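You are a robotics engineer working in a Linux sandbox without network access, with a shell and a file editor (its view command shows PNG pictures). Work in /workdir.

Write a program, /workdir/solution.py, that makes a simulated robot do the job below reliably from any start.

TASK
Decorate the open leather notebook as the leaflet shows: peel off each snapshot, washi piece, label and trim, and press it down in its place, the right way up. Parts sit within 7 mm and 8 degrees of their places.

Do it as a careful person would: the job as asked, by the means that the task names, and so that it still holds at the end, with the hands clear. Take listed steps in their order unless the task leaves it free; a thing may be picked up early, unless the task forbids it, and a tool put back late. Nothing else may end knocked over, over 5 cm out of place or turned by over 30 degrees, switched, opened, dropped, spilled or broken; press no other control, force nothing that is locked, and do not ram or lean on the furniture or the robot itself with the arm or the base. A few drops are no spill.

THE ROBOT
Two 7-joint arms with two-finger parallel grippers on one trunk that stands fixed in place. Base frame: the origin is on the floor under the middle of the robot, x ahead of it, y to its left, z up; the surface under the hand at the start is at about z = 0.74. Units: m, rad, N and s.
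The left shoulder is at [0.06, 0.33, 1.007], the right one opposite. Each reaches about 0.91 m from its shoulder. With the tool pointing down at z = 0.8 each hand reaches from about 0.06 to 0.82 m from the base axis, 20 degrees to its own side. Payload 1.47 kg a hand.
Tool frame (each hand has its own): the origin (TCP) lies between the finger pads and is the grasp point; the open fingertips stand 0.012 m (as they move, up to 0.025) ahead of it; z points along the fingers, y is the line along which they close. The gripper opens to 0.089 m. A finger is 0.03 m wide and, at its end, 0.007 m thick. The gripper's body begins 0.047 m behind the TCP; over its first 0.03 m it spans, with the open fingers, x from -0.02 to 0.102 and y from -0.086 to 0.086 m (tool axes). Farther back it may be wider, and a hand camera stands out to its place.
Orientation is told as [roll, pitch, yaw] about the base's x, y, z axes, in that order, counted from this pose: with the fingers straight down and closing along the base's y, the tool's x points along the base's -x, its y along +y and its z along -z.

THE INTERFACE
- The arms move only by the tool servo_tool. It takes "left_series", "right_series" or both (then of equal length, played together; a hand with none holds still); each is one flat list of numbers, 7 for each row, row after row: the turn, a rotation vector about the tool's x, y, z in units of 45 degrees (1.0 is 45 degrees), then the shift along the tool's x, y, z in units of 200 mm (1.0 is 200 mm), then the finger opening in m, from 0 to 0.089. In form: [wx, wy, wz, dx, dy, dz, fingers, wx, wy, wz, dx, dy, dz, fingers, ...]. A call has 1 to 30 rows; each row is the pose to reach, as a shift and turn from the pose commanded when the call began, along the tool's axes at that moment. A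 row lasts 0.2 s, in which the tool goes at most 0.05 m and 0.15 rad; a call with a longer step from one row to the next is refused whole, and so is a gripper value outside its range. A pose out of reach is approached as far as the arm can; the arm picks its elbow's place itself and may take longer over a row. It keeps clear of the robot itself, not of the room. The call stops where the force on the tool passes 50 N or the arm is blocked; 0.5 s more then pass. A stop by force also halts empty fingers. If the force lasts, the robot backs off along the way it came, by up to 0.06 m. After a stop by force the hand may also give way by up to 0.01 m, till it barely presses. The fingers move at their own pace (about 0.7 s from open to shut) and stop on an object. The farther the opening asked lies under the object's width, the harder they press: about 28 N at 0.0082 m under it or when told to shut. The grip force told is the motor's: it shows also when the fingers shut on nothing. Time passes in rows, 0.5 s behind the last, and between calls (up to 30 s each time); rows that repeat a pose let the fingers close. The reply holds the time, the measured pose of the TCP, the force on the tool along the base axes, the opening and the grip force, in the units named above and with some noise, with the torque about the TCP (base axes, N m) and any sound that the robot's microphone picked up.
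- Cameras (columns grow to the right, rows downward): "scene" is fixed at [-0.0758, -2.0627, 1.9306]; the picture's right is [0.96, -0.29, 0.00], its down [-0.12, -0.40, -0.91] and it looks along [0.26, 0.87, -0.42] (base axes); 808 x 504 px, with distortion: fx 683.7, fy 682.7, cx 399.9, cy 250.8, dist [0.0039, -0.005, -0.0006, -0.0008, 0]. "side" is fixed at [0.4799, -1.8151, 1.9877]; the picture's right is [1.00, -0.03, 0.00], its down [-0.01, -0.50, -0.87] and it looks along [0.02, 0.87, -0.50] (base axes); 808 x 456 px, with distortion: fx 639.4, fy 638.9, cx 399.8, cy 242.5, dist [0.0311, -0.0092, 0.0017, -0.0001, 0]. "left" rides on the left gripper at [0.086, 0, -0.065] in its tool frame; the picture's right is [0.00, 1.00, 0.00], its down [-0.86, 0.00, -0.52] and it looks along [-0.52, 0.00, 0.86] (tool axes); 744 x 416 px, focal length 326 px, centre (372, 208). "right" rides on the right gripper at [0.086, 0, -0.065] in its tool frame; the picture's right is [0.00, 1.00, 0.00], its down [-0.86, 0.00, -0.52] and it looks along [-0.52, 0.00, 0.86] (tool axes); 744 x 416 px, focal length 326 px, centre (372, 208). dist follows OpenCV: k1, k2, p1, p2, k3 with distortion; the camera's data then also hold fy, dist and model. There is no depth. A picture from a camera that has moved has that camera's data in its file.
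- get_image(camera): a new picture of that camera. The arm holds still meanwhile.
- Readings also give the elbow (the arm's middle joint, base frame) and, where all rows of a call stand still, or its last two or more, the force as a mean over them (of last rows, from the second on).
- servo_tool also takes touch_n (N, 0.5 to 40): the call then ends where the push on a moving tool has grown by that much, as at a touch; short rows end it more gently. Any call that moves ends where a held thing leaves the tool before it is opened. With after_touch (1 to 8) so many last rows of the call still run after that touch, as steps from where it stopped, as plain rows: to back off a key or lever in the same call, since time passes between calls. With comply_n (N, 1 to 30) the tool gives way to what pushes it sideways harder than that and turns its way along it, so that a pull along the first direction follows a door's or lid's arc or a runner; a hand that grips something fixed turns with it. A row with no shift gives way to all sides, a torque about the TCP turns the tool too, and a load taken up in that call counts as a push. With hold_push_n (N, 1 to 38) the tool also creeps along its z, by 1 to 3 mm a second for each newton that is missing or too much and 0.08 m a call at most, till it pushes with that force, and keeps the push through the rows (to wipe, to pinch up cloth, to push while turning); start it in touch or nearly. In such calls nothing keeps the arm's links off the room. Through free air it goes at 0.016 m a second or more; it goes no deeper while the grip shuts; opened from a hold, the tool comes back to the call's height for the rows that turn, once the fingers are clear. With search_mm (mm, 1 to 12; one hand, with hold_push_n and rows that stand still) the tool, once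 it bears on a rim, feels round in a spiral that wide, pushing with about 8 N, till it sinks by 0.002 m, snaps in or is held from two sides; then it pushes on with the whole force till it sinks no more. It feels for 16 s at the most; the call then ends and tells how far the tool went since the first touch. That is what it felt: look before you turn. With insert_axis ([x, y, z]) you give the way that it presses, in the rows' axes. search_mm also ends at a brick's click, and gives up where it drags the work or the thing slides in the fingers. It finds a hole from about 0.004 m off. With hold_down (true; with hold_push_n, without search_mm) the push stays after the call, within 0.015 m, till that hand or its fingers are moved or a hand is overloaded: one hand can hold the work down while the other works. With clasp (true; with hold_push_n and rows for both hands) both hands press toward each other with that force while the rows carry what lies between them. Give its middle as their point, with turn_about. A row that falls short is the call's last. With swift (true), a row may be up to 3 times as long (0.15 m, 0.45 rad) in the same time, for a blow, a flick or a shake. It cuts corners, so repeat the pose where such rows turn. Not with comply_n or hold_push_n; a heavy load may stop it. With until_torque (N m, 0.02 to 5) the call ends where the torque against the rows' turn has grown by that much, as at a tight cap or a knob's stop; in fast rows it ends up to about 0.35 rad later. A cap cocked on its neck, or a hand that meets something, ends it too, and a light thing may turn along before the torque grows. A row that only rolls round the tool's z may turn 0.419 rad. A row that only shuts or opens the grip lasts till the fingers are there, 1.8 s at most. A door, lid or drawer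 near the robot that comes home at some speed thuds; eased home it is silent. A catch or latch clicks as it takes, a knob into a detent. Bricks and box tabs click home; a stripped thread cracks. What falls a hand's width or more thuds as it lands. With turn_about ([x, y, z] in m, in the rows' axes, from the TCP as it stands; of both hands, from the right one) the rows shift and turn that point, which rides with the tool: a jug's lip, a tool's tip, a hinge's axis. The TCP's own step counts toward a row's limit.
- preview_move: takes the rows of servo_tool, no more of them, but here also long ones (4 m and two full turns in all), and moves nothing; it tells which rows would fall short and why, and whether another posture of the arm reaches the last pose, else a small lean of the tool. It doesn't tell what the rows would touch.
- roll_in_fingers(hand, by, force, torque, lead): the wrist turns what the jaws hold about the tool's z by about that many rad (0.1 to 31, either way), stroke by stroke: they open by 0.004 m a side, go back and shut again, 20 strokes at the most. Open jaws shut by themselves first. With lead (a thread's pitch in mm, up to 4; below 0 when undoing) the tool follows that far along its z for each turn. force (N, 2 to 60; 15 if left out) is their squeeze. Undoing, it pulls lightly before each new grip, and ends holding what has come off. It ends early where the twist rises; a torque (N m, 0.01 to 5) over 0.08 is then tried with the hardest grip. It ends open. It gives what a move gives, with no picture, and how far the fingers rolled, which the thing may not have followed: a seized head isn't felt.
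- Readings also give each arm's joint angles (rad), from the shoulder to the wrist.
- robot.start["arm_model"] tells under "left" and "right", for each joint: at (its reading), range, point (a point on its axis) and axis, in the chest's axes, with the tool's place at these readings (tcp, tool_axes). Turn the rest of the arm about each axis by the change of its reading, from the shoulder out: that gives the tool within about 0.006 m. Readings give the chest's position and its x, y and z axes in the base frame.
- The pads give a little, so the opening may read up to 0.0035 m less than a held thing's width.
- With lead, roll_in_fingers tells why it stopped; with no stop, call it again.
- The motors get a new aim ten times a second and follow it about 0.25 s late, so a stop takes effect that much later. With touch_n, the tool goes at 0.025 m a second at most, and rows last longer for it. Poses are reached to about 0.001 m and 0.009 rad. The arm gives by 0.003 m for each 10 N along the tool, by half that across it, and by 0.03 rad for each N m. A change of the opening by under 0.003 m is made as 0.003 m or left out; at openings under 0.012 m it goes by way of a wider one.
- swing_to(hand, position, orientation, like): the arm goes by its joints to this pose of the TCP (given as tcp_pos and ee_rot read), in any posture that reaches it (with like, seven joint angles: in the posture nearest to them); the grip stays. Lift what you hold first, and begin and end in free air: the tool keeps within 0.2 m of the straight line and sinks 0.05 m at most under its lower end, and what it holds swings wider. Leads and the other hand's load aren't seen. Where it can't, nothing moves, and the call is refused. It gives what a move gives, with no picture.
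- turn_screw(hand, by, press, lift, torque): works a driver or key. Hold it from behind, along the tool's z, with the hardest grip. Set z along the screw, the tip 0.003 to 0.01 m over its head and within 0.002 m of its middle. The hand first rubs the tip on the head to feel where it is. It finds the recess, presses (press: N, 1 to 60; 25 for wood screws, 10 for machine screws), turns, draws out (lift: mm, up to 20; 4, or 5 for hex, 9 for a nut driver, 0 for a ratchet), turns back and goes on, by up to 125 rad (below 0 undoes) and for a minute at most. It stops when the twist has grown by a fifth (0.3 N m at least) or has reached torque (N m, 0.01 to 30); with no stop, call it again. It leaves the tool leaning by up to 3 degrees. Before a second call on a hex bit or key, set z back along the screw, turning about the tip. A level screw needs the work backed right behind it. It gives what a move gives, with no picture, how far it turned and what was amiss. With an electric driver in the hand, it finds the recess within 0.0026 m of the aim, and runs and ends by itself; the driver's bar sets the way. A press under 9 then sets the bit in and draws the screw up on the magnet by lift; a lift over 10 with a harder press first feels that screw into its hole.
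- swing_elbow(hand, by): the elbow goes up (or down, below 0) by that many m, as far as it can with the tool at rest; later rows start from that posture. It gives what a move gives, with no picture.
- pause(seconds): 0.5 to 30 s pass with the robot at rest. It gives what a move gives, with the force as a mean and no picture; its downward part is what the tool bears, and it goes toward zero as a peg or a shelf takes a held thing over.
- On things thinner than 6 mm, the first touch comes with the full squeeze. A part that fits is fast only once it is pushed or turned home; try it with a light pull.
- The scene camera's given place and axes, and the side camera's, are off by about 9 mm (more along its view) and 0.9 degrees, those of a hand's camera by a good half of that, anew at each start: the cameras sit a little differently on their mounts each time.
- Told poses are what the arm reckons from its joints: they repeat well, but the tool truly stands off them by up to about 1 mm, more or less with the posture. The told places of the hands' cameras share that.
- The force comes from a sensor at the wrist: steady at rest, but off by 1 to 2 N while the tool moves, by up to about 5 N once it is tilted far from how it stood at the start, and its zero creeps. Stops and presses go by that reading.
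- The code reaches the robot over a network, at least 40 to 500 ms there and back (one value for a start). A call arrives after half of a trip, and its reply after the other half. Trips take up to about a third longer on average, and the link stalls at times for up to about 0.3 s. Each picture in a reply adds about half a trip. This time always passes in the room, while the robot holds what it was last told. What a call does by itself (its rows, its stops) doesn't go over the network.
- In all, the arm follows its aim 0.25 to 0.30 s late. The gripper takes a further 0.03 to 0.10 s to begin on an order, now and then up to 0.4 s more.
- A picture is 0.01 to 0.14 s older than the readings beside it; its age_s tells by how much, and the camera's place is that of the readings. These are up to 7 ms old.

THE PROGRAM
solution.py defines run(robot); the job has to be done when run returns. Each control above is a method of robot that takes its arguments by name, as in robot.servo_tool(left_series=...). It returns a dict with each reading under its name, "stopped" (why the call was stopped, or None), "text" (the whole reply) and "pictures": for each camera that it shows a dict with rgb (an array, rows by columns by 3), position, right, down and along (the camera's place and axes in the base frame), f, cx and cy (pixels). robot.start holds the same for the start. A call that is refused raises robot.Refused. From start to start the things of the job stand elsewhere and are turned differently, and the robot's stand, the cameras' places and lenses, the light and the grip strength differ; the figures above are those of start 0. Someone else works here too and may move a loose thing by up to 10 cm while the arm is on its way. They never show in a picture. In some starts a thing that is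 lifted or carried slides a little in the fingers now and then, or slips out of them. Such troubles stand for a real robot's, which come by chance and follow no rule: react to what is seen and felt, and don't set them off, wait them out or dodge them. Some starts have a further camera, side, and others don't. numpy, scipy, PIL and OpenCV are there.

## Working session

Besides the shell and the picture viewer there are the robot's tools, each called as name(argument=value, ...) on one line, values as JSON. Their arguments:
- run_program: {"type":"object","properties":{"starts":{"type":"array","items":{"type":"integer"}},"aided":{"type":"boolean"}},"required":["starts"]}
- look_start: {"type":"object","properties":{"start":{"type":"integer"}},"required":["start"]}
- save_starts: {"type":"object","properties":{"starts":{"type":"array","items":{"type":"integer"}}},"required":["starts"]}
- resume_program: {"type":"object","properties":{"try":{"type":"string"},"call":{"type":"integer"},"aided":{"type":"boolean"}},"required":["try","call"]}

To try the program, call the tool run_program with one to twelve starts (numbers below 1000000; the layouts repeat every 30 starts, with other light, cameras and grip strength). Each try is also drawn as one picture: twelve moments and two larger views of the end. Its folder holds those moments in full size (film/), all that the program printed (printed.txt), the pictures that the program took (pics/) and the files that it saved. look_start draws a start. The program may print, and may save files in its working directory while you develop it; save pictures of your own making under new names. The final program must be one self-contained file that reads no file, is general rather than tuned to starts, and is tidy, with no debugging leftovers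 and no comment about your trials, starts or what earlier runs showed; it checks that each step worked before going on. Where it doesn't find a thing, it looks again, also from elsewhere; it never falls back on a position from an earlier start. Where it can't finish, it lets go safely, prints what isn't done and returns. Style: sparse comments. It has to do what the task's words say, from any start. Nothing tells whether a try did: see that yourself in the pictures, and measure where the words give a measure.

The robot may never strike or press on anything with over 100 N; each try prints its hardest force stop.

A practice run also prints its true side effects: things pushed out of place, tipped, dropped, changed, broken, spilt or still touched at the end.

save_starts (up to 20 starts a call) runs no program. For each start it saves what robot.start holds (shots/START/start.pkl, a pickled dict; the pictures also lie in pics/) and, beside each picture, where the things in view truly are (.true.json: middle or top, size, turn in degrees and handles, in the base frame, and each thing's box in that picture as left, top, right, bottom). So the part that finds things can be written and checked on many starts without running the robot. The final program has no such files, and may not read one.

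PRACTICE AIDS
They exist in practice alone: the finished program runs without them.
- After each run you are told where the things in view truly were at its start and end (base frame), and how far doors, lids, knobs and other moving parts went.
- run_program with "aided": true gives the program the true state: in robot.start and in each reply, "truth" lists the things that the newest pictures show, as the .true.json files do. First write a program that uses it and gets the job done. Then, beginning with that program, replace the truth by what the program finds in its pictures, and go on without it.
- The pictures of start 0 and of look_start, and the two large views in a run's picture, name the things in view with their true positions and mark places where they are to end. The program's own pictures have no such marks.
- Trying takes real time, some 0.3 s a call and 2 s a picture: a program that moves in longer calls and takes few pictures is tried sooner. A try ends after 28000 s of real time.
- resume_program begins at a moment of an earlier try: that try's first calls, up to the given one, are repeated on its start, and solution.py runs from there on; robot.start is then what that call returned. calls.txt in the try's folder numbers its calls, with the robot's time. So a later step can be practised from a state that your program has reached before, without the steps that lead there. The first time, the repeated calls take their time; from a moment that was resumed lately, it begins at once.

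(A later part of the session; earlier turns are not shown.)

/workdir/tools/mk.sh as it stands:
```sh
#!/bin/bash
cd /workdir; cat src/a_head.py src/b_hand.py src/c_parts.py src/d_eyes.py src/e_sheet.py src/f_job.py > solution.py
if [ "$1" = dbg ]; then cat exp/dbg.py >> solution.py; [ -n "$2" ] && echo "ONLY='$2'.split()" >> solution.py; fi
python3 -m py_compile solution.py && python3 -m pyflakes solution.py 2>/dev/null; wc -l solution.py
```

```bash
cd /workdir && cat src/a_head.py src/b_hand.py
```

```text
"""Decorates the open notebook as the leaflet shows, with the hand cameras as eyes."""
from collections import namedtuple
from contextlib import suppress

import cv2
import numpy as np
from scipy.ndimage import gaussian_filter1d, label, median_filter
from scipy.optimize import least_squares, linear_sum_assignment
from scipy.spatial.transform import Rotation

UP = np.array([0.0, 0.0, 1.0])
MM = 0.001


class Trouble(Exception):
    pass


class Slipped(Trouble):
    pass


def turn(axis, degrees):
    return Rotation.from_euler(axis, degrees, degrees=True).as_matrix()


class Frame(namedtuple("Frame", "origin yaw")):
    """A level frame: its origin in the base frame, and its turn in degrees."""

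    def at(self, x=0.0, y=0.0, z=0.0):
        return self.origin + turn("z", self.yaw) @ np.array([x, y, z])

    def moved(self, x=0.0, y=0.0, z=0.0, yaw=0.0):
        return Frame(self.at(x, y, z), self.yaw + yaw)

    def local(self, point):
        return (point - self.origin) @ turn("z", self.yaw)


# ---------------------------------------------------------------- hands

DOWN = np.diag([-1.0, 1.0, -1.0])
CAMERA_PLACE = np.array([0.086, 0.0, -0.065])
CAMERA_AXES = np.array([[0, 1, 0], [-0.857, 0, -0.515], [-0.515, 0, 0.857]]).T
# Hulls round a finger and its links, from the middle of the fingertip's inner edge.
FINGER = [[(x * MM, y * MM, z * MM) for x, z, out in sections for x in (x, -x) for y in (-2.5, out)]
          for sections in ([(17, 3, 10), (17, -50, 18)], [(20, -35, 22), (24, -70, 48)])]
READY = [0.37, -0.39, 0.0, 2.27, 0.0, 1.26, 0.37]
PARKED = [0.0, -0.24, 0.0, 1.27, 0.0, 2.11, 0.0]
MAST = (-0.10, 0.0)    # the robot's own, between its arms
CLEAR = 0.93           # a height at which the hand passes over all of the kit


def tip_ahead(width):
    """How far the fingertips stand ahead of the TCP; the fingers swing on links."""
    return np.sqrt(0.055 ** 2 - (width / 2 - 0.009) ** 2) - 0.030


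class Pose(namedtuple("Pose", "tcp yaw lean pitch width")):
    """Tool pose: lean tilts the fingers in their closing plane."""

    @property
    def axes(self):
        return turn("xyz", [self.lean, self.pitch, self.yaw]) @ DOWN

    def shifted(self, by):
        return self._replace(tcp=self.tcp + by)


def tips_at(point, yaw, lean=0.0, width=0.0, side=0):
    """The pose with the point between the fingertips or, with side, at the edge of one of them."""
    pose = Pose(point, yaw, lean, 0.0, width)
    return pose.shifted(pose.axes @ (0, side * width / 2, -tip_ahead(width)))


def pave(last, poses, step, turn_step):
    """The way through the poses, in small steps."""
    rows = []
    for pose in poses:
        pose = pose._replace(yaw=last.yaw + (pose.yaw - last.yaw + 180) % 360 - 180)
        swing = np.linalg.norm(np.subtract(pose[1:4], last[1:4]))
        count = int(max(1, np.ceil(np.linalg.norm(pose.tcp - last.tcp) / step), np.ceil(swing / turn_step)))
        for k in range(1, count + 1):
            rows.append(Pose(*(a + (b - a) * k / count for a, b in zip(last[:4], pose[:4])), pose.width))
        last = pose
    return rows


class Arm:
    """Kinematics for many postures at once. An arm's ease is 1 with room all round, and below 0 when cramped."""

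    def __init__(self, start, name):
        model, chest = start["arm_model"][name], np.array(start["chest axes"])
        self.at, self.limits = np.array(model["at"]), np.array(model["range"]).T
        self.points = start["chest position"] + np.array([*model["point"], model["tcp"]]) @ chest
        self.axes, self.tool = np.array(model["axis"]) @ chest, (np.array(model["tool_axes"]) @ chest).T
        self.shoulders = self.points[0] * [[1, 1, 1], [1, -1, 1]]
        self.elbow_room = self.shoulders[:, 1].max() + 0.015

    def chain(self, joints):
        tool, points, axes = np.eye(3)[None], [np.tile(self.points[0], (len(joints), 1))], []
        for k, axis in enumerate(self.axes):
            tool = tool @ Rotation.from_rotvec(np.outer(joints[:, k] - self.at[k], axis)).as_matrix()
            axes.append(tool @ axis)
            points.append(points[-1] + tool @ (self.points[k + 1] - self.points[k]))
        return np.stack(points, 1), np.stack(axes, 1), tool @ self.tool

    def pose(self, joints, width=0.0):
        points, _, tool = self.chain(np.array([joints]))
        lean, pitch, yaw = Rotation.from_matrix(tool[0] @ DOWN).as_euler("xyz", degrees=True)
        return Pose(points[0, 7], yaw, lean, pitch, width)

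    def approach(self, joints, pose, steps):
        """Moves the joints as little as it can, as the robot does. Returns them with their ease."""
        aim = pose.axes
        for _ in range(steps):
            points, axes, tool = self.chain(joints)
            miss = np.c_[pose.tcp - points[:, 7], 0.3 * Rotation.from_matrix(aim @ tool.transpose(0, 2, 1)).as_rotvec()]
            rates = np.concatenate([np.cross(axes, points[:, 7:] - points[:, :7]), 0.3 * axes], 2)
            gram = rates.transpose(0, 2, 1) @ rates
            change = (rates @ np.linalg.solve(gram + 1e-4 * np.eye(6), miss[..., None]))[..., 0]
            joints = np.clip(joints + change / np.abs(2 * change).max(1, initial=1)[:, None], *self.limits)
        heel, elbow = points[:, 7] - 0.27 * tool[:, :, 2], points[:, 2:4]
        forearm = np.linspace(points[:, 2], points[:, 5], 7, axis=1)
        return joints, np.min([
            np.minimum(1, 2 - np.linalg.norm(miss, axis=1) / (2 * MM)),
            (np.minimum(joints - self.limits[0], self.limits[1] - joints).min(1) - 0.17) / 0.4,
            np.sqrt(np.abs(np.linalg.eigvalsh(gram)[:, 0])) / 0.07,
            (np.linalg.norm(heel[:, None] - self.shoulders, axis=2).min(1) - 0.13) / 0.07,
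            (np.linalg.norm(forearm[..., :2] - MAST, axis=2).min(1) - 0.08) / 0.06,
            (self.elbow_room - elbow[..., 1].max(1)) / 0.03,
            (elbow[..., 2].min(1) - CLEAR - 0.03) / 0.08], 0)

    def ease(self, joints, poses):
        least = np.ones(len(joints))
        for pose in pave(poses[0], poses, 0.04, 12):
            before, (joints, ease) = joints, self.approach(joints, pose, 3)
            least = np.min([least, ease, 2 - np.abs(joints - before).max(1) / 0.3], 0)
        return least

    def postures(self, route):
        """Joint angles at the first pose of the route, the best first, and the route's ease from each."""
        seeds = READY + np.random.default_rng(0).uniform(-1, 1, (120, 7)) * [1.3, 0.8, 1.2, 0.7, 1.5, 0.7, 3.0]
        joints, ease = self.approach(seeds, route[0], 20)
        strain = 0.03 * np.linalg.norm((joints - READY) * [1, 1, 3, 1, 3, 1, 1], axis=1)
        few = np.argsort(strain - ease)[:50]
        ease = self.ease(joints[few], route)
        order = np.argsort(strain[few] - ease)
        return joints[few[order]], ease[order]

    def best_ease(self, route):
        return self.postures(route)[1][0]


class Hand:
    def __init__(self, robot, name):
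        self.robot, self.name, self.arm = robot, name, Arm(robot.start, name)
        self.sign = 1 if name == "left" else -1
        self.mount = np.zeros(6)
        self.reply = robot.start
        self.pose = Pose(None, 0.0, 0.0, 0.0, min(self.read("grip_width"), 0.089))
        self.resync()

    def read(self, what):
        return np.array(self.reply[f"{self.name}_{what}"], float)

    def resync(self):
        lean, pitch, yaw = np.degrees(self.read("ee_rot"))
        self.pose = Pose(self.read("tcp_pos"), yaw, lean, pitch, self.pose.width)

    def tip_height(self):
        return self.read("tcp_pos")[2] + tip_ahead(self.read("grip_width")) * self.pose.axes[2, 2]

    def holds(self):
        return self.read("grip_width") > self.pose.width + 0.15 * MM and self.read("gripper_force") > 5

    def check_hold(self):
        if not self.holds():
            raise Slipped("it is not between the fingers")

    def series(self, rows):
        numbers, axes = [], self.pose.axes
        for row in rows:
            numbers += [*Rotation.from_matrix(axes.T @ row.axes).as_rotvec() / (np.pi / 4),
                        *(row.tcp - self.pose.tcp) @ axes / 0.2, row.width]
        return {f"{self.name}_series": [float(x) for x in numbers]}

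    def reaches(self, poses):
        try:
            return "fall short" not in self.robot.preview_move(**self.series(pave(self.pose, poses, 1.0, 80.0)))["text"]
        except self.robot.Refused:
            return False

    def play(self, *poses, step=5 * MM):
        """Goes through the poses; the tool may be held back by what it presses on."""
        rows = pave(self.pose, poses, step, 6.5)
        while rows:
            batch, rows = rows[:30], rows[30:]
            self.servo(**self.series(batch))
            self.pose = batch[-1]

    def move(self, *poses, step=0.035, within=0.015):
        """Goes through free air, and makes up for what the arm missed of the last pose."""
        for _ in range(3):
            self.play(*poses, step=step)
            self.resync()
            poses, step = poses[-1:], min(step, 0.01)
            twist = np.degrees(Rotation.from_matrix(poses[0].axes @ self.pose.axes.T).magnitude())
            if np.linalg.norm(poses[0].tcp - self.pose.tcp) < within and twist < 1.5 + within / 0.01:
                return
        raise Trouble(f"the {self.name} hand does not reach its aim")

    def servo(self, **order):
        self.reply = self.robot.servo_tool(**order)
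        if self.reply["stopped"]:
            self.resync()
            kind = Slipped if "left the tool" in self.reply["stopped"] else Trouble
            raise kind(f"the {self.name} hand was stopped: {self.reply['stopped']}")

    def let_slip(self, *poses):
        """Plays on if the part leaves the fingers early."""
        try:
            self.play(*poses)
        except Slipped:
            self.play(*poses[-2:])

    def feel(self, depth, force, step=1.5 * MM):
        """Goes straight down by at most depth. Returns whether it touched something."""
        start, rows = self.pose, pave(self.pose, [self.pose.shifted(-depth * UP)], max(step, depth / 29), 6.5)
        self.reply = self.robot.servo_tool(**self.series(rows), touch_n=force)
        stopped = self.reply["stopped"]
        if stopped and "as was asked" not in stopped:
            self.resync()
            raise Trouble(f"the {self.name} hand fell short: {stopped}")
        self.pose = start.shifted((self.read("tcp_pos")[2] - start.tcp[2]) * UP) if stopped else rows[-1]
        return bool(stopped)

    def wiggle(self, degrees):
        rolls = [degrees] * 4 + [-degrees] * 5 + [0] * 2
        series = [x for roll in rolls for x in (0, 0, roll / 45, 0, 0, 0, self.pose.width)]
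        self.servo(**{f"{self.name}_series": series})

    def rise(self, height):
        if self.pose.tcp[2] < height:
            self.play(self.pose.shifted((height - self.pose.tcp[2]) * UP), step=0.035)
            self.resync()

    def hop(self, joints):
        pose = self.arm.pose(joints)
        angles = np.radians([pose.lean, pose.pitch, pose.yaw])
        try:
            self.reply = self.robot.swing_to(hand=self.name, position=pose.tcp.tolist(), orientation=angles.tolist(),
                                             like=joints.tolist())
        except self.robot.Refused:
            return False
        self.resync()
        return True

    def swing(self, joints):
        """Goes toward a posture by the joints, in hops if the robot finds no way in one. Returns whether it got there."""
        for _ in range(4):
            here = self.read("joint angles")
            share = next((share for share in (1, 0.7, 0.45, 0.25, 0.1) if self.hop(here + share * (joints - here))), 0)
            if share in (0, 1):
                break
        return share == 1

    def begin(self, route, within=0.015):
        """Goes to the first pose of a route, in a posture that lasts for all of it."""
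        if np.linalg.norm(route[0].tcp - self.pose.tcp) > 0.15:
            self.rise(CLEAR)
        ease = self.arm.ease(self.read("joint angles")[None], [self.pose, *route])[0]
        if ease < 0.6:
            postures, eases = self.arm.postures(route)
            if eases[0] > ease + 0.15:
                self.rise(CLEAR)
                self.swing(READY)
                if not any(self.hop(joints) for joints in postures[eases > min(eases[0], 0.7) - 0.2][:8]):
                    self.swing(postures[0])
        self.move(route[0], within=within)

    def park(self):
        if np.abs(self.read("joint angles") - PARKED).max() > 0.3:
            self.rise(CLEAR)
            if not self.swing(PARKED):
                self.move(self.arm.pose(PARKED, self.pose.width), within=0.1)
```

```bash
cd /workdir && cat src/c_parts.py src/d_eyes.py src/e_sheet.py
```

```text
# ---------------------------------------------------------------- the kit and the leaflet's plan

TRIM = 5 * MM          # thickness of the trims
BOOK = 13 * MM         # height of the pages over the board
PAGES_HALF = (105 * MM, 110 * MM)
SHELF_HALF = (32.5 * MM, 135 * MM)
SHELVES = [(x * MM, y * MM, z * MM) for x, z in [(-78.5, 34), (72.5, 66)] for y in (280, -280)]

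Part = namedtuple("Part", "name shape colour length width x y turn")
PLAN = [Part(name, shape, colour, *(v * MM for v in figures), turned) for name, shape, colour, *figures, turned in [
    ("snow snapshot", "paper", (160, 168, 175), 76, 58, -23.7, -67.8, 0),
    ("sunset snapshot", "paper", (135, 88, 82), 56, 78, 67.1, -55.0, 0),
    ("meadow snapshot", "paper", (135, 160, 130), 56, 78, -41.3, 55.4, 0),
    ("lake snapshot", "paper", (65, 72, 92), 80, 60, 57.4, 62.4, 0),
    ("teal washi", "paper", (183, 188, 184), 80, 16, 26.8, -54.7, -90),
    ("beige washi", "paper", (196, 175, 125), 80, 16, 2.4, 58.3, -90),
    ("blue washi", "paper", (70, 78, 125), 80, 16, 58.1, 16.9, 0),
    ("red washi", "paper", (210, 125, 115), 80, 16, -71.5, -59.8, -90),
    ("pink label", "paper", (215, 145, 168), 50, 18, -93.2, -72.8, -90),
    ("yellow label", "paper", (215, 165, 50), 50, 18, -86.1, 73.2, -90),
    ("wax seal", "disc", (160, 60, 62), 25, 25, -86.4, 25.7, 0),
    ("gold star", "star", (205, 165, 65), 26, 27, -43.4, -19.6, 0),
    ("purple heart", "heart", (155, 110, 178), 23, 26, -4.4, -19.5, 0),
    ("mint button", "disc", (115, 185, 168), 22, 22, -91.6, -24.3, 0),
]]


def overhang(part):
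    """How far a part stands out over the front of its shelf."""
    return 22 * MM if part.shape == "paper" else 4 * MM


# ---------------------------------------------------------------- seeing

class Outline(namedtuple("Outline", "points normals")):
    """Points along level edges, with the outward normal at each."""

    @classmethod
    def round(cls, corners, spacing, z=0.0):
        corners = np.c_[corners, np.full(len(corners), z)]
        points, normals = [], []
        for a, b in zip(corners, np.roll(corners, -1, 0)):
            length = np.linalg.norm(b - a)
            count = max(1, round(length / spacing))
            points += [a + (b - a) * (k + 0.5) / count for k in range(count)]
            normals += [np.cross(b - a, UP) / length] * count
        return cls(np.array(points), np.array(normals))

    @classmethod
    def box(cls, x0, x1, y0, y1, spacing, z=0.0):
        return cls.round([(x0, y0), (x1, y0), (x1, y1), (x0, y1)], spacing, z)

    @classmethod
    def join(cls, outlines):
        return cls(*(np.concatenate(column) for column in zip(*outlines)))


class Picture:
    def __init__(self, hand, data, opening):
        self.hand, self.f, self.centre = hand, data["f"], np.array([data["cx"], data["cy"]])
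        self.told = np.array(data["position"]), np.array([data["right"], data["down"], data["along"]]).T
        self.rgb = data["rgb"].astype(np.float32)
        fingers = np.zeros(self.rgb.shape[:2], np.uint8)
        for side in (1, -1):
            for section in FINGER:
                corners = [(x, side * (opening / 2 + y), tip_ahead(opening) + z) for x, y, z in section]
                pixels = self.pixels((np.array(corners) - CAMERA_PLACE) @ CAMERA_AXES, hand.mount)
                cv2.fillConvexPoly(fingers, cv2.convexHull(pixels.astype(np.int32)), 1)
        self.rgb[fingers > 0] = np.nan

    def pixels(self, told_points, mount):
        local = (told_points - mount[:3]) @ Rotation.from_rotvec(mount[3:]).as_matrix()
        return self.centre + self.f * local[..., :2] / np.maximum(local[..., 2:], 0.01)

    def project(self, points):
        return self.pixels((points - self.told[0]) @ self.told[1], self.hand.mount)

    def cast(self, pixels, height, mount):
        """Where the pixels' rays meet a level plane."""
        eye = self.told[0] + self.told[1] @ mount[:3]
        axes = self.told[1] @ Rotation.from_rotvec(mount[3:]).as_matrix()
        rays = np.c_[(pixels - self.centre) / self.f, np.ones(len(pixels))] @ axes.T
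        return eye + rays * ((height - eye[2]) / rays[:, 2:])

    def sample(self, points):
        """Colours at a grid of points; NaN where they are hidden or out of the picture."""
        pixels = (self.project(points) - 0.5).astype(np.float32)
        return cv2.remap(self.rgb, pixels, None, cv2.INTER_LINEAR, borderValue=(np.nan,) * 3)

    def plan(self, frame, half, pixel):
        x, y = np.mgrid[-half[0]:half[0] + 1, -half[1]:half[1] + 1] * pixel
        return self.sample(frame.origin + np.stack([x, y, 0 * x], -1) @ turn("z", frame.yaw).T)

    def edges(self, outline, clear, frame, reach, tone_of):
        """The pixels of the steepest fall in tone across the outline, their points, and the normals of all in sight."""
        points, normals = frame.origin + outline.points @ turn("z", frame.yaw).T, outline.normals @ turn("z", frame.yaw).T
        stretch = np.linalg.norm(self.project(points + MM * normals) - self.project(points), axis=1) / MM
        offsets = np.arange(-reach - 2, reach + 2.1, 0.5) / stretch[:, None]
        tone = tone_of(self.sample(points[:, None] + offsets[..., None] * normals[:, None]))
        fall = gaussian_filter1d(-np.gradient(tone, axis=1), 1.2, axis=1)
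        rows, at = np.arange(len(points)), 2 + np.argmax(np.nan_to_num(fall[:, 2:-2]), axis=1)
        before, peak, after = (fall[rows, at + k] for k in (-1, 0, 1))
        in_sight = clear & np.isfinite(fall).all(1)
        good = in_sight & (peak > 0.04 * tone[rows, at]) & (peak > before) & (peak > after)
        shift = 0.25 * (before - after)[good] / (before - 2 * peak + after)[good] / stretch[good]
        found = points[good] + (offsets[rows, at][good] + shift)[:, None] * normals[good]
        weight = np.minimum(stretch[good, None], 1.6 / MM)
        return self.project(found), Outline(outline.points[good], outline.normals[good] * weight), outline.normals[in_sight]


Match = namedtuple("Match", "frame score")
Fit = namedtuple("Fit", "frame score support")
FINE = 0.5 * MM        # pixel of a close look
SEEN = 0.25            # least scores of what is really there: a part's outline, its print, the notebook, its rims
PRINT_SEEN = 0.42
BOOK_SEEN = 0.44
RIM_SEEN = 0.55
BOOK_OUTLINE = Outline.box(-0.105, 0.105, -0.110, 0.110, 0.01)
PAGE_RIMS = Outline.join([Outline.box(-0.1056, 0.105, y0, y1, 3 * MM) for y0, y1 in [(-0.110, -0.0002), (0.0002, 0.110)]])
COVER_RIM = Outline.box(-0.1086, 0.1077, -0.1144, 0.1144, 3 * MM, -5 * MM)
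SHELF_OUTLINE = Outline.join([Outline.box(x - SHELF_HALF[0], x + SHELF_HALF[0], y - SHELF_HALF[1], y + SHELF_HALF[1], 0.025, z)
                              for x, y, z in SHELVES])


def outline_of(part):
    if part.shape == "paper":
        return Outline.box(-part.length / 2, part.length / 2, -part.width / 2, part.width / 2, 4 * MM)
    t = np.linspace(0, 2 * np.pi, 10 if part.shape == "star" else 30, endpoint=False)
    corners = np.c_[np.cos(t), np.sin(t)]
    if part.shape == "star":
        corners[1::2] *= 0.5
    if part.shape == "heart":
        corners = np.c_[13 * np.cos(t) - 5 * np.cos(2 * t) - 2 * np.cos(3 * t) - np.cos(4 * t), np.sin(t) ** 3]
    corners = ((corners - corners.min(0)) / np.ptp(corners, axis=0) - 0.5) * (part.length, part.width)
    return Outline.round(corners, 3 * MM, TRIM)


def around(degrees, step):
    return np.arange(-degrees, degrees + step / 2, step)


def contrast(inner, outer, bright):
    step = (inner - outer) / (inner + outer + 30)
    step = step.mean(-1) if bright else np.sqrt((step ** 2).mean(-1))
    return step / (np.abs(step) + 0.15)


def unlikeness(seen, colour, slack=0.1):
    """How far two colours lie apart, with little weight on how bright they are."""
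    ratio = np.log((seen + 20) / (np.array(colour) + 20))
    return 2 * np.maximum(ratio.std(-1) - slack, 0) + 0.15 * np.maximum(np.abs(ratio.mean(-1)) - 3 * slack, 0)


def search(pictures, outline, guess, reach, turns, pixel, colour=None, bright=False, in_sight=0.4):
    """The level shift and turn from the guess at which the outline shows best in the pictures."""
    steps = np.ceil(np.ones(2) * reach / pixel).astype(int)
    rim = int(np.linalg.norm(outline.points[:, :2], axis=1).max() / pixel) + 4
    size, best = 2 * steps + 1, Match(guess, -np.inf)
    plans = {z: [picture.plan(guess.moved(z=z), steps + rim, pixel) for picture in pictures]
             for z in set(outline.points[:, 2])}
    tones = np.array(plans[outline.points[0, 2]]).mean(-1)
    white = np.percentile(np.r_[tones[tones > 0], 50], 90)

    def window(plan, cell):
        i, j = rim + np.round(cell[:2]).astype(int)
        return plan[i:i + size[0], j:j + size[1]]

    for yaw in turns:
        total, seen, inside = np.zeros(size), np.zeros(size), np.zeros((*size, 3))
        for z, point, normal in zip(outline.points[:, 2], *(column @ turn("z", yaw).T for column in outline)):
            for plan in plans[z]:
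                value = contrast(*(window(plan, point / pixel + side * 1.4 * normal) for side in (-1, 1)), bright)
                visible = np.isfinite(value)
                total += np.where(visible, value, 0)
                seen += visible
                if colour:
                    inside += np.nan_to_num(window(plan, 0.6 * point / pixel)) * visible[..., None]
        score = total / np.maximum(seen, in_sight * len(outline.points))
        if colour:
            score -= unlikeness(inside / np.maximum(seen, 1)[..., None] * 230 / white, colour)
        at = np.unravel_index(np.argmax(score), score.shape)
        if score[at] > best.score:
            best = Match(guess.moved(*(at - steps) * pixel, yaw=yaw), score[at])
    return best


def pinpoint(picture, part, guess):
    """The frame of a trim, or of a sheet on its shelf, in a picture from close by; or None."""
    outline, turning = outline_of(part), part.shape != "disc"
    sought = outline
    if part.shape == "paper":
        front = [(overhang(part) - part.length / 2, np.sign(y) * part.width / 2 + y * MM, 0) for y in (-6, -3, 3, 6)]
        sought = Outline.join([outline, Outline(np.array(front), np.array([(-1.0, 0, 0)] * 4))])
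    rough = search([picture], sought, guess, 16 * MM, around(24 * turning, 2), MM, part.colour)
    if rough.score > SEEN:
        return search([picture], outline, rough.frame, 2 * MM, around(2 * turning, 0.5), FINE).frame


def detail(plan):
    """The print without the shading, and where it is in sight."""
    tone, seen = np.nan_to_num(np.log(plan + 20)), np.isfinite(plan).astype(np.float32)
    fine, coarse = (cv2.GaussianBlur(tone, (0, 0), blur) / (cv2.GaussianBlur(seen, (0, 0), blur) + 1e-6) for blur in (1, 6))
    return (fine - coarse) * seen, seen


def portray(picture, part, frame):
    """How a sheet will look on a pale page."""
    half = np.array([part.length, part.width]) / 2 / FINE
    white = np.nanpercentile(picture.plan(frame, (half + 16).astype(int), FINE).mean(-1), 95)
    sheet = picture.plan(frame, (half - 1).astype(int), FINE)
    return detail(np.pad(sheet, ((5, 5), (5, 5), (0, 0)), constant_values=0.85 * white))[0]


def recognise(picture, portrait, guess):
    """The frame at which a portrait shows in a picture from close by, or None. A small print says little of its turn."""
    steps, matches = round(18 * MM / FINE), {}
    for yaw in around(16, 1):
        plan, seen = detail(picture.plan(guess.moved(yaw=yaw), np.array(portrait.shape[:2]) // 2 + steps, FINE))
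        both, found, sought = (cv2.matchTemplate(a, b, cv2.TM_CCORR) for a, b in
                               [(plan, portrait), (plan ** 2, np.ones_like(portrait)), (seen, portrait ** 2)])
        score = both / np.sqrt(found.clip(1e-3) * sought.clip(max(sought[steps, steps], 1e-3)))
        at = np.unravel_index(np.argmax(score), score.shape)
        matches[yaw] = Match(guess.moved(yaw=yaw).moved(*(np.array(at) - steps) * FINE), score[at])
    match = matches[max(matches, key=lambda yaw: matches[yaw].score - 0.01 * abs(yaw))]
    if match.score > PRINT_SEEN:
        return match.frame


def find_rims(picture, book, reach):
    """Where the notebook's side faces the camera, it blurs the rim of the pages, but that of the red-brown cover shows."""
    eye = book.local(picture.told[0])
    page, cover = (((eye - rim.points) * rim.normals).sum(1) / eye[2] for rim in (PAGE_RIMS, COVER_RIM))
    clear = (page < 0) | (np.abs(PAGE_RIMS.points[:, 1]) < MM)
    return [picture.edges(PAGE_RIMS, clear, book, reach, lambda rgb: rgb.mean(-1)),
            picture.edges(COVER_RIM, cover > -0.3, book, reach, lambda rgb: ((rgb[..., 0] + 10) / (rgb[..., 1] + 10)) ** 2)]


def fit_pages(pictures, starts, calibrate=False):
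    """Fits the notebook to the rims of its pages; to calibrate, also the camera's seat on its mount."""
    hand, book = pictures[0].hand, starts[0]
    spread = np.array([10, 10, 2, 0.5] + [2.5, 2.5, 2.5, 4.5, 4.5, 4.5] * calibrate)
    for reach in (4, 6, 4, 3) if calibrate else (5, 3):
        found = [(picture, *edges) for picture, start in zip(pictures, starts) for edges in find_rims(picture, start, reach)]

        def unpack(v):
            return book.moved(*v[:2] * MM, yaw=v[2]), v[4:] * MM if calibrate else hand.mount

        def misses(v):
            frame, mount = unpack(v)
            gaps = [((frame.local(picture.cast(pixels, frame.origin[2] + rim.points[:, 2:], mount)) - rim.points) * rim.normals).sum(1)
                    for picture, pixels, rim, _ in found]
            return np.r_[0.7 * np.arcsinh((np.concatenate(gaps) - v[3]) / 0.7), v / spread]

        solution = least_squares(misses, np.r_[np.zeros(4), hand.mount / MM][:len(spread)])
        book, hand.mount = unpack(solution.x)
        starts = [book] * len(pictures)
    fitting = np.abs(solution.fun[:-len(spread)]) < 0.8
    support = np.count_nonzero(np.concatenate([rim.normals for _, _, rim, _ in found])[fitting, :2], axis=0)
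    in_sight = np.count_nonzero(np.concatenate([normals for *_, normals in found])[:, :2], axis=0)
    # A shift along one pair of rims shows only at the other pair.
    score = min(support.sum() / max(40, in_sight.sum()), 1.7 * ((support + 6) / (in_sight + 8)).min())
    return Fit(book, score, support.sum())


def shelf_items(pictures, shelf):
    """What lies on a white shelf: the middle of its front end, how far back it reaches, its width and its colour."""
    pixel, margin = 1.5 * MM, 3
    picture = min(pictures, key=lambda p: np.linalg.norm(p.told[0] - shelf.origin))
    plan = picture.plan(shelf, (round(SHELF_HALF[0] / pixel), round(SHELF_HALF[1] / pixel) - 2), pixel)[margin:] + 10
    # Towards the back, each part ends in a sharp step up to white; a shadow fades out.
    steps = (plan[3:] / plan[:-3]).max(-1) > 1.18
    runs, count = label(median_filter(steps.any(0), 3))
    for columns in (np.flatnonzero(runs == k + 1) for k in range(count)):
        back = int(np.percentile([np.flatnonzero(np.r_[True, column])[-1] for column in steps.T[columns]], 70))
        middle = plan[:, columns[len(columns) // 4:len(columns) - len(columns) // 4]]
        colour = 240 * middle[:max(back - 2, 1)].mean((0, 1)) / np.nan_to_num(middle, nan=1).max(0).mean(0) - 10
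        yield (shelf.moved(-SHELF_HALF[0], (columns.mean() - len(runs) // 2) * pixel),
               (back + margin - 1) * pixel, len(columns) * pixel, np.nan_to_num(colour))


def find_board(pictures, book):
    rough = search(pictures, SHELF_OUTLINE, book, 0.12, around(21, 1.5), 4 * MM, bright=True).frame
    return search(pictures, SHELF_OUTLINE, rough, 6 * MM, around(1, 0.25), 1.5 * MM, bright=True).frame


def sort_out(pictures, board, parts):
    """The frames of those parts that lie on the shelves."""
    items = [item for shelf in SHELVES for item in shelf_items(pictures, board.moved(*shelf))]
    costs = np.zeros((len(parts), len(items)))
    for i, part in enumerate(parts):
        for j, (_, back, width, colour) in enumerate(items):
            costs[i, j] = (abs(back - part.length + overhang(part)) / 0.04 + abs(width - part.width) / 0.03 +
                           unlikeness(colour, part.colour, slack=0))
    return {parts[i]: items[j][0].moved(parts[i].length / 2 - overhang(parts[i]))
            for i, j in zip(*linear_sum_assignment(costs.clip(max=1.0))) if costs[i, j] < 1.0}


# ---------------------------------------------------------------- handling paper

BITE = 9 * MM          # how far the lower finger goes under a tab
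AHEAD = 1.5 * MM
GRIP = 9.5 * MM        # how much of the tab then lies between the shut fingers
SLOT = 4 * MM          # an opening that holds a flap so lightly that it can slide
DIPS = [(38, 68), (38, 74), (44, 68), (50, 74), (56, 68), (62, 74), (68, 74)]
UPRIGHT = 97

# yaw: of the tool, from the part; side: which finger is the lower one; pick, lay: the fingers' dip in degrees
Grasp = namedtuple("Grasp", "hand yaw side pick lay")


def lagging(poses):
    """The arm follows a row later than the fingers do, so it is sent a row ahead."""
    return [pose._replace(width=before.width) for before, pose in zip(poses, [*poses[1:], poses[-1]])]


class Sheet:
    """Tool poses for a paper part at a frame. The third with the tab is a flap that folds up at a hinge."""

    def __init__(self, part, frame, grasp):
        self.flap = part.length / 3
        self.hinge = frame.moved(self.flap - part.length / 2)
        self.yaw, self.side = frame.yaw + grasp.yaw, grasp.side

    def pose(self, x, z, dip, width=0.0):
        return tips_at(self.hinge.at(x, 0, z), self.yaw, (90 - dip) * self.side, width, self.side)

    def under(self, raised, dip, width, bite=BITE, ahead=0.0):
        """The lower finger under the end of the flap, which is raised by so many degrees."""
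        t, d = np.radians([raised, dip])
        return self.pose(ahead - self.flap * np.cos(t) + bite * np.cos(d), self.flap * np.sin(t) - bite * np.sin(d), dip, width)

    def scoop(self, dip):
        """Raises the flap on one finger. The tab would jam if it had to slide up the pad,
        so the finger comes from deep below, and moves as for a part that lies a little farther off."""
        behind, d = 3 * MM, np.radians(dip)
        deep = BITE + (behind + AHEAD) / np.cos(d)
        gap = 3 * MM + (deep * np.sin(d) + 1.5 * MM) / np.cos(d)
        way = [self.under(0, dip, gap, bite, -2 * behind) for bite in (-8 * MM, 4 * MM)]
        way += [self.under(0, dip, gap, deep, -behind)] * 2
        return way + [self.under(raised, dip, gap, ahead=AHEAD) for raised in np.linspace(0, dip - 30, 5)]

    def pinch(self, dip, gap):
        """Catches the flap between the fingers before its spring can tear the part loose, then shuts on it."""
        widths = [*np.arange(gap, 0.013, -0.004), 0.008]
        way = lagging([self.under(dip - 28, dip, width, ahead=AHEAD) for width in widths])
        way += [self.under(dip - less, dip, width) for less, width in [(16, 0.008), (8, 0.008)]]
        return way + [self.under(dip, dip, 0.0)] * 3

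    def unroll(self, dip):
        """From hanging with its far end on the surface to lying flat but for the flap."""
        d, rest, free = np.radians(dip), 2 * self.flap, self.flap - GRIP
        x0, z0, bow = rest * (1 - np.cos(d)), rest * np.sin(d), rest * d / 3
        return [self.pose(x - free * np.cos(d), z + free * np.sin(d), dip)
                for x, z in [(x0, z0), (0.55 * x0, 0.85 * z0), (0.3 * bow * d, bow), (0, 0)]]

    def stand_up(self, dip):
        """Folds the flap upright, then eases the grip."""
        free = self.flap - GRIP
        way = [self.pose(-free * np.cos(d), free * np.sin(d), np.degrees(d)) for d in np.radians(np.linspace(dip, UPRIGHT, 4)[1:])]
        return way + [way[-1]._replace(width=SLOT)]

    def astride(self, z, width):
        """The fingers on both sides of the upright flap, the front one over the hinge."""
        return tips_at(self.hinge.at(z=z), self.yaw, (90 - UPRIGHT) * self.side, width, -self.side)

    def pin(self, depth):
        """The fingers slide down the flap and press on the part."""
        return [self.astride(-depth, 0.0)._replace(width=SLOT)] * 3

    def spread(self, depth):
        """The front finger stays while the other lets the flap down."""
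        return lagging([self.astride(-depth, width) for width in np.linspace(SLOT, self.flap + 6 * MM, 5)])
```

```bash
cd /workdir && cat src/f_job.py
```

```text
# ---------------------------------------------------------------- the job

WORKSPACE = Frame(np.array([0.50, 0.0, 0.755]), 0.0)
SURVEY_SPOTS = [(0.40, 0.20), (0.33, 0.28), (0.48, 0.20)]
ELBOW_ROOM = 0.38      # to the left of the notebook's middle; blinds and a wall stand beyond
NUDGES = [(-10, 0), (-5, 0), (5, 0), (10, 0), (0, -6), (0, 6)]
PRESS = 19.0


def over(frame, grasp, height, width=0.0, dip=90):
    return tips_at(frame.at(z=height), frame.yaw + grasp.yaw, (90 - dip) * grasp.side, width)


def view(frame, grasp):
    return over(frame, grasp, 0.09, 0.06, 80)


def press_spots(part, frame):
    if part.shape != "paper":
        return [frame.moved(z=TRIM)]
    side = part.width / 2 - 15 * MM
    rows = [side, -side] if side > 3 * MM else [0]
    return [frame.moved(x * part.length / 3, y) for k, x in enumerate([0, 1, -1]) for y in rows[::(-1) ** k]]


def taking_route(part, grasp, frame):
    sheet = Sheet(part, frame, grasp)
    scoop, hanging = sheet.scoop(grasp.pick), sheet.unroll(grasp.pick)[0]
    return [scoop[0].shifted(0.085 * UP), scoop[2], hanging, hanging.shifted(0.06 * UP)]


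def laying_route(part, grasp, frame):
    sheet = Sheet(part, frame, grasp)
    hanging, *_, flat = sheet.unroll(grasp.lay)
    return [sheet.unroll(78)[0].shifted(0.085 * UP), hanging, flat, sheet.pin(0)[0]]


def moving_route(grasp, start, goal):
    return [view(start, grasp), over(start, grasp, 0), over(goal, grasp, 0), view(goal, grasp)]


def pressing_route(part, grasp, frame):
    return [view(frame, grasp), *(over(spot, grasp, 0) for spot in press_spots(part, frame))]


def near(frame, goal, shift, degrees):
    return np.linalg.norm(goal.local(frame.origin)[:2]) <= shift and abs((frame.yaw - goal.yaw + 180) % 360 - 180) <= degrees


class Job:
    def __init__(self, robot):
        self.robot = robot
        self.hands = [Hand(robot, "left"), Hand(robot, "right")]
        self.book = self.board = WORKSPACE
        self.shelved, self.homes, self.portraits, self.laid, self.tried = {}, {}, {}, set(), []
        self.depth = 8 * MM

    def target(self, part):
        return self.book.moved(part.x, part.y, yaw=part.turn)

    def laying_place(self, part):
        """A sheet creeps forward a little as it is let go."""
        return self.target(part).moved(-MM)

    def make_room(self, hand):
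        for other in self.hands:
            if other is not hand:
                other.park()

    # ------------------------------------------------------------ looking

    def look(self, hand):
        data = self.robot.get_image(camera=hand.name)["pictures"][hand.name]
        return Picture(hand, data, float(hand.read("grip_width")))

    def overlook(self, hands, x, y, spread, height=0.39):
        """Pictures from high up, with the hands to both sides of a spot."""
        for hand in sorted(hands, key=lambda hand: hand.pose.tcp[1] * hand.sign):
            spot = np.array([x, y + spread * hand.sign, self.book.origin[2] + height])
            hand.begin([Pose(spot, 0.0, 0.0, 0.0, hand.pose.width)], within=0.1)
        return [self.look(hand) for hand in hands]

    def spot_book(self, pictures):
        guess = Frame(np.r_[WORKSPACE.origin[:2], self.book.origin[2]], 0.0)
        match = max((search([picture], BOOK_OUTLINE, guess, (0.22, 0.32), around(36, 3), 4 * MM, bright=True, in_sight=0.9)
                     for picture in pictures), key=lambda m: m.score)
        if match.score > BOOK_SEEN:
            self.book = match.frame
        return match.score > BOOK_SEEN

    def find_book(self, hands):
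        if not any(self.spot_book(self.overlook(hands, x, 0, spread)) for x, spread in SURVEY_SPOTS):
            raise Trouble("the notebook is not to be seen")

    def view_shelves(self, count):
        self.find_book(self.hands)
        return self.overlook(self.hands, *self.book.at(-0.10 - 0.03 * count)[:2], 0.25 + 0.03 * count)

    def rough_book(self, picture, reach, in_sight=0.4):
        return search([picture], BOOK_OUTLINE, self.book, reach, around(4, 1), 1.5 * MM, bright=True, in_sight=in_sight).frame

    def track_book(self, picture):
        """Follows the notebook, which lies loose. Returns whether it showed about where it was expected."""
        fit, starts = fit_pages([picture], [self.book]), [self.rough_book(picture, (0.11, 0.015), 1.0)]
        if fit.score < 0.93:
            starts += [self.book.moved(x * MM, y * MM) for x, y in NUDGES]
        rival = max((fit_pages([picture], [start]) for start in starts), key=lambda fit: fit.support)
        if rival.support > fit.support + 12:
            fit = rival
        if fit.score >= RIM_SEEN:
            self.book = fit.frame
        return fit.score >= RIM_SEEN

    def hover(self, part, grasp, route):
        """Begins a route over the part's place, and looks where the notebook lies now."""
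        for _ in range(3):
            grasp.hand.begin(route(part, grasp, self.target(part)))
            picture = self.look(grasp.hand)
            if self.track_book(picture):
                return picture
            self.find_book([grasp.hand])
        raise Trouble("the notebook is not where it was seen")

    def touch_page(self, hand):
        hand.begin([tips_at(self.book.at(0, 0.03 * hand.sign, z), 90 * hand.sign) for z in (0.12, 0)])
        hand.move(hand.pose.shifted(-0.08 * UP))
        if not hand.feel(0.08, 3, 4 * MM):
            raise Trouble("the page is not to be felt")
        hand.move(hand.pose.shifted(5 * MM * UP))
        hand.feel(0.012, 4)
        self.book = Frame(np.r_[self.book.origin[:2], hand.tip_height()], self.book.yaw)
        hand.rise(hand.pose.tcp[2] + 0.08)

    def calibrate(self, overview):
        """Learns how the camera sits on its mount, from views of the notebook all round."""
        hand, pictures = overview.hand, [overview]
        for yaw, lean in [(90, 20), (90, -20), (180, 0), (270, 20), (270, -20)]:
            for back in (0.0, 0.04, 0.08):
                pose = tips_at(self.book.at(-back, back * hand.sign / 2), self.book.yaw + yaw * hand.sign, lean, 0.089)
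                pose = pose.shifted(0.02 * pose.axes[:, 0] - 0.11 * pose.axes[:, 2])
                if hand.arm.best_ease([pose]) > 0.3:
                    hand.begin([pose], within=0.03)
                    pictures.append(self.look(hand))
                    break
        match = fit_pages(pictures, [self.rough_book(picture, 0.025) for picture in pictures], calibrate=True)
        if len(pictures) < 3 or match.score < RIM_SEEN:
            raise Trouble(f"the {hand.name} camera's views of the notebook do not agree")
        self.book = match.frame

    def prepare(self, count):
        overviews = self.view_shelves(count)
        for overview in overviews:
            arm = overview.hand.arm
            arm.elbow_room = max(arm.elbow_room, self.book.origin[1] + ELBOW_ROOM)
            self.make_room(overview.hand)
            if overview is overviews[0]:
                self.touch_page(overview.hand)
                self.spot_book(overviews)
            self.calibrate(overview)
        self.take_stock(overviews, PLAN)
        return True

    def take_stock(self, overviews, parts):
        self.board = find_board(overviews, self.book)
        self.shelved = sort_out(overviews, self.board, parts)

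    def find(self, part, count):
        """Roughly where the part lies."""
        if count or part not in self.shelved:
            self.take_stock(self.view_shelves(count), [later for later in PLAN[PLAN.index(part):] if later not in self.laid])
        if part in self.homes:
            return self.seek(part)
        if part in self.shelved:
            return self.shelved[part]
        if part in self.portraits:
            return self.target(part)
        raise Trouble("it does not show on the shelves")

    def seek(self, part):
        """Looks for a trim that got away: on its shelf, on the pages and on the board."""
        x, y, z = min(SHELVES, key=lambda shelf: np.linalg.norm(shelf - self.homes[part]))
        hand, matches = self.hands[int(y < 0)], []
        turns = around({"disc": 0, "star": 36, "heart": 180}[part.shape], 9)
        self.make_room(hand)
        for place, half, doubt in [(self.board.moved(x, y, z), SHELF_HALF, 0), (self.book, PAGES_HALF, 0),
                                   (self.board.moved(x / 2, 0.7 * y, -BOOK), (0.13, 0.23), 0.1)]:
            pictures = self.overlook([hand], *place.at(-0.05)[:2], 0, 0.2)
            frame, score = search(pictures, outline_of(part), place, half, turns, MM, part.colour)
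            matches.append(Match(frame, score - doubt))
        match = max(matches, key=lambda m: m.score)
        if match.score < SEEN:
            raise Trouble("it is not to be found")
        return match.frame

    def behold(self, part, picture, guess):
        frame = recognise(picture, self.portraits[part], guess) if part in self.portraits else pinpoint(picture, part, guess)
        if frame is None:
            raise Trouble("it does not show where it should")
        return frame

    def inspect(self, part, grasp):
        return self.behold(part, self.hover(part, grasp, pressing_route), self.target(part))

    # ------------------------------------------------------------ choosing a grasp

    def grasps(self, part, routes):
        """The ways to take a part that leave the arm some ease, the best first."""
        # A star lies still between the fingers with one point against two.
        ways = [(yaw, 0, 90, 90) for yaw in ((18, -18, 162, 198) if part.shape == "star" else (0, 180))]
        if part.shape == "paper":
            ways = [(180 + 90 * side, side, *dips) for side in (1, -1) for dips in DIPS]
        merits = {}
        for grasp in (Grasp(hand, *way) for hand in self.hands for way in ways):
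            ease = np.array([min(grasp.hand.arm.best_ease(route), 0.7) for route in routes(grasp)])
            if ease.min() > -0.25:
                # Wide sheets stick hardest, and come off best with the fingers held low.
                merits[grasp] = np.log(ease + 0.3).sum() - grasp.pick * part.width - self.tried.count((part, grasp))
        return sorted(merits, key=merits.get, reverse=True)

    def choose(self, part, routes):
        """Returns a grasp, with its hand at the start of the first route."""
        for grasp in self.grasps(part, routes):
            route = routes(grasp)[0]
            self.tried.append((part, grasp))
            self.make_room(grasp.hand)
            with suppress(Trouble):
                grasp.hand.begin(route)
                if grasp.hand.reaches(route):
                    return grasp
        raise Trouble("it is out of reach")

    # ------------------------------------------------------------ paper parts

    def peel(self, part, grasp, source):
        hand, sheet = grasp.hand, Sheet(part, source, grasp)
        start, *scoop = sheet.scoop(grasp.pick)
        hand.move(start.shifted(0.03 * UP))
        hand.move(start, step=0.015, within=1.5 * MM)
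        unloaded = hand.read("force")[2]
        hand.play(*scoop)
        hand.play(*sheet.pinch(grasp.pick, start.width))
        hand.play(hand.pose.shifted(4.5 * MM * UP), step=2.5 * MM)
        for degrees in (3, 4, 5, 6, None):
            if unloaded - hand.read("force")[2] < 2:
                break
            if not degrees:
                raise Trouble("it does not come off")
            hand.wiggle(degrees)
            hand.play(hand.pose.shifted(1.5 * MM * UP))
        flat, *lifting = sheet.unroll(grasp.pick)[::-1]
        hand.play(*(pose.shifted(hand.pose.tcp - flat.tcp) for pose in lifting), step=6 * MM)
        hand.rise(self.book.origin[2] + 0.14 + part.length)

    def lay(self, part, grasp):
        """Lays the sheet flat in its place, still holding its tab. Returns the poses that go with that place."""
        hand = grasp.hand
        hand.check_hold()
        self.hover(part, grasp, laying_route)
        hand.check_hold()
        flat = self.portraits[part].copy()
        flat[:len(flat) // 3 + 7] = 0
        aim = self.laying_place(part)
        for last in (False, False, True):
            # It is checked with its hinge clear of the page, as it would stick if it were pressed.
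            sheet = Sheet(part, aim, grasp)
            way = [pose.shifted(5 * MM * UP) for pose in sheet.unroll(grasp.lay)]
            hand.move(way[0].shifted(6 * MM * UP), step=0.02, within=2 * MM)
            unloaded = hand.read("force")[2]
            hand.play(*way, step=6 * MM)
            picture = self.look(hand)
            still, place = self.track_book(picture), self.laying_place(part)
            frame = recognise(picture, flat, place.moved(z=MM))
            if last or still and near(frame or aim, place, 3.7 * MM, 0.32 / np.hypot(part.length, part.width)):
                break
            hand.play(hand.pose.shifted(4 * MM * UP))
            if hand.read("force")[2] < unloaded - 2.5:
                break
            hand.play(*way[-2::-1], way[0].shifted(6 * MM * UP), step=6 * MM)
            if still and frame:
                aim = aim.moved(*0.8 * frame.local(place.origin)[:2], yaw=0.7 * (place.yaw - frame.yaw))
            else:
                self.hover(part, grasp, laying_route)
                aim = self.laying_place(part)
        return sheet

    def release(self, hand, sheet, dip):
        """Pins the part before letting go, or the springy flap would push it away."""
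        hand.let_slip(*sheet.stand_up(dip))
        unloaded = hand.read("force")[2]
        for depth in 0.6 * self.depth + np.arange(3) * 4 * MM:
            hand.let_slip(*sheet.pin(depth))
            if hand.tip_height() < self.book.origin[2] + 1.5 * MM or hand.read("force")[2] - unloaded > PRESS:
                break
        hand.let_slip(*sheet.spread(0.5 * self.depth))
        hand.play(hand.pose.shifted(0.02 * UP), step=7 * MM)
        hand.resync()

    def transfer(self, part, guess):
        """Peels a sheet off its shelf and lays it in its place. Returns the grasp."""
        target = self.target(part)
        grasp = self.choose(part, lambda grasp: [taking_route(part, grasp, guess), laying_route(part, grasp, target),
                                                 pressing_route(part, grasp, target)])
        picture = self.look(grasp.hand)
        frame = pinpoint(picture, part, guess)
        if frame is None:
            raise Trouble("it is not where it was seen")
        self.portraits[part] = portray(picture, part, frame)
        self.peel(part, grasp, frame)
        try:
            sheet = self.lay(part, grasp)
        except Trouble:
            grasp.hand.check_hold()
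            grasp.hand.park()
            sheet = self.lay(part, grasp)
        self.laid.add(part)
        self.release(grasp.hand, sheet, grasp.lay)
        return grasp

    # ------------------------------------------------------------ trims

    def carry(self, part, grasp, start):
        """Keeps the trim low, so that it would not fall far."""
        hand, shut = grasp.hand, part.width - 8 * MM
        hand.move(over(start, grasp, 0.015, part.width + 0.014), within=1.5 * MM)
        if hand.feel(13.8 * MM, 6, 3 * MM) and hand.tip_height() > start.origin[2] + 3 * MM:
            raise Trouble("the fingers do not get down beside it")
        hand.play(*(hand.pose._replace(width=width) for width in (part.width - 2 * MM, shut)))
        hand.play(hand.pose.shifted(5 * MM * UP))
        hand.move(over(start, grasp, self.book.at(z=0.055)[2] - start.origin[2], shut), over(self.target(part), grasp, 0.055, shut),
                  step=0.02)
        hand.check_hold()
        if not self.track_book(self.look(hand)):
            self.find_book([hand])
            hand.begin([over(self.target(part), grasp, height, shut) for height in (0.055, 0)])
        hand.move(over(self.target(part), grasp, 0.012, shut), within=1.5 * MM)
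        hand.check_hold()
        hand.let_slip(over(self.target(part), grasp, 1.2 * MM, shut))
        hand.play(hand.pose._replace(width=part.width + 8 * MM))
        hand.move(hand.pose.shifted(0.012 * UP), step=5 * MM)

    def fetch(self, part, guess):
        """Moves a trim to its place, and again if it came down askew. Returns the grasp, and where the trim lies."""
        target = self.target(part)
        grasp = self.choose(part, lambda grasp: [moving_route(grasp, guess, target), pressing_route(part, grasp, target)])
        frame = self.behold(part, self.look(grasp.hand), guess)
        self.homes.setdefault(part, self.board.local(frame.origin))
        for _ in range(4):
            if not near(frame, self.target(part), 3.5 * MM, 4.5):
                self.carry(part, grasp, frame)
                frame = self.inspect(part, grasp)
        return grasp, frame

    # ------------------------------------------------------------ every part

    def press(self, part, grasp, frame):
        hand, spots = grasp.hand, press_spots(part, frame)
        hand.move(over(spots[0], grasp, 0.012), within=2 * MM)
        unloaded, last = hand.read("force")[2], spots[0]
        for spot in spots:
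            for _ in range(3):
                heights = [5 * MM, 2.5 * MM, 0, -2.5 * MM, *[-self.depth] * 3]
                hand.play(*[over(last, grasp, 5 * MM)] * 2, *(over(spot, grasp, height) for height in heights), step=0.016)
                force, last = hand.read("force")[2] - unloaded, spot
                self.depth = np.clip(self.depth + (PRESS - force) * 0.3 * MM, 3 * MM, 14 * MM)
                if force > 0.7 * PRESS:
                    break
            else:
                raise Trouble("it could not be pressed down firmly")
        hand.move(hand.pose.shifted(0.025 * UP))

    def stick(self, part, guess):
        if part.shape != "paper":
            grasp, frame = self.fetch(part, guess)
        else:
            shelved = guess.origin[2] > self.book.origin[2] + 0.01
            grasp = self.transfer(part, guess) if shelved else self.choose(part, lambda grasp: [pressing_route(part, grasp, guess)])
            frame = self.inspect(part, grasp)
        self.press(part, grasp, frame)
        return near(self.inspect(part, grasp), self.target(part), 7 * MM, 8)

    def let_go(self):
        """Sets down what a hand may still hold, and draws the hands back."""
        for hand in self.hands:
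            try:
                hand.resync()
                if hand.pose.tcp[2] < 1.25:
                    if hand.holds():
                        hand.feel(hand.pose.tcp[2] - self.book.origin[2], 3, 8 * MM)
                    hand.play(hand.pose._replace(width=min(float(hand.read("grip_width")) + 0.03, 0.089)))
                    hand.move(hand.pose.shifted(-0.03 * hand.pose.axes[:, 2]), step=0.01, within=0.03)
                    hand.rise(CLEAR)
            except (Trouble, self.robot.Refused) as trouble:
                print(f"Drawing back: {trouble}")

    def attempt(self, name, step, tries):
        for count in range(tries):
            try:
                return step(count)
            except (Trouble, self.robot.Refused) as trouble:
                print(f"{name}: {trouble}")
                self.let_go()
        return False


def run(robot):
    job = Job(robot)
    left = [part.name for part in PLAN]
    if job.attempt("Getting ready", job.prepare, 2):
        left = [part.name for part in PLAN
                if not job.attempt(part.name, lambda count: job.stick(part, job.find(part, count)), 4)]
    for hand in job.hands:
        job.attempt("Parking", lambda _: hand.park(), 2)
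    print(f"Not done: {', '.join(left)}" if left else "All parts are pressed down in their places.")
```

```bash
cd /workdir && ls runs | tail -8 && ls runs/081_start80 | head -30 && cat exp/fin.py | head -40 && tools/mk.sh
```

```text
079_start0
080_start64
081_start111
081_start115
081_start80
081_start99
082_start9
083_start115
calls.txt
film
film.png
pics
printed.txt
shot001.pkl
shot002.pkl
shot003.pkl
shot004.pkl
shot005.pkl
shot006.pkl
shot007.pkl
shot008.pkl
shot009.pkl
shot010.pkl
shot011.pkl
shot012.pkl
shot013.pkl
shot014.pkl
shot015.pkl
shot016.pkl
shot017.pkl
shot018.pkl
shot019.pkl
shot020.pkl
shot021.pkl
shot022.pkl
shot023.pkl
shot024.pkl
shot025.pkl
import sys,re,glob,numpy as np
np.set_printoptions(precision=1,suppress=True,linewidth=200)
nums=lambda s:[float(x) for x in re.findall(r'-?\d+\.?\d*',s)]
rows=[]
for pat in sys.argv[1:]:
  for f in sorted(glob.glob(f'/workdir/runs/{pat}*/printed.txt')):
    flat=None
    for l in open(f):
        m=re.match(r'\[\d+s #\d+\] (\w+) \w+ (left|right) (.*)',l)
        if m: part=m[1]; g=nums(m[3]); hand=m[2][0]; flat=None; n=0
        elif '] flat' in l: flat=nums(l.split('flat')[1]) or [np.nan]*4; n+=1
        elif '] release' in l: F=l.split(' w ')[1].split()[1:]
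        elif 'onpage' in l and 'TRUE' in l and flat:
            t=nums(l.split('TRUE OFF')[1]); o=nums(l.split('onpage')[1]); rows.append((part,f.split('start')[1][:3].strip('/'),hand,g,flat,t,n,F if '081' in f else '',o)); flat=None
for part in 'snow sunset meadow lake teal beige blue red pink yellow'.split():
    print(part,' | '.join(f"{r[2]}{r[3][1]:+.0f} {r[3][3]:.0f} f{r[4][0]:.0f},{r[4][1]:.0f}{'*'*(r[6]-1)} t{r[5][0]:.1f},{r[5][1]:.1f},{r[5][3]:.0f}" for r in rows if r[0]==part))
a=np.array([[*r[4][:2],*r[5][:2],r[3][1]] for r in rows]); a=a[np.isfinite(a).all(1)]
print(len(a),'mean',a.mean(0),'std',a.std(0)); print(np.polyfit(a[:,0],a[:,2],1)*10,np.polyfit(a[:,1],a[:,3],1)*10,np.corrcoef(a.T)[[0,1],[2,3]]*10,'y*side',(a[:,1]*a[:,4]).mean(),(a[:,3]*a[:,4]).mean())
1075 solution.py
```

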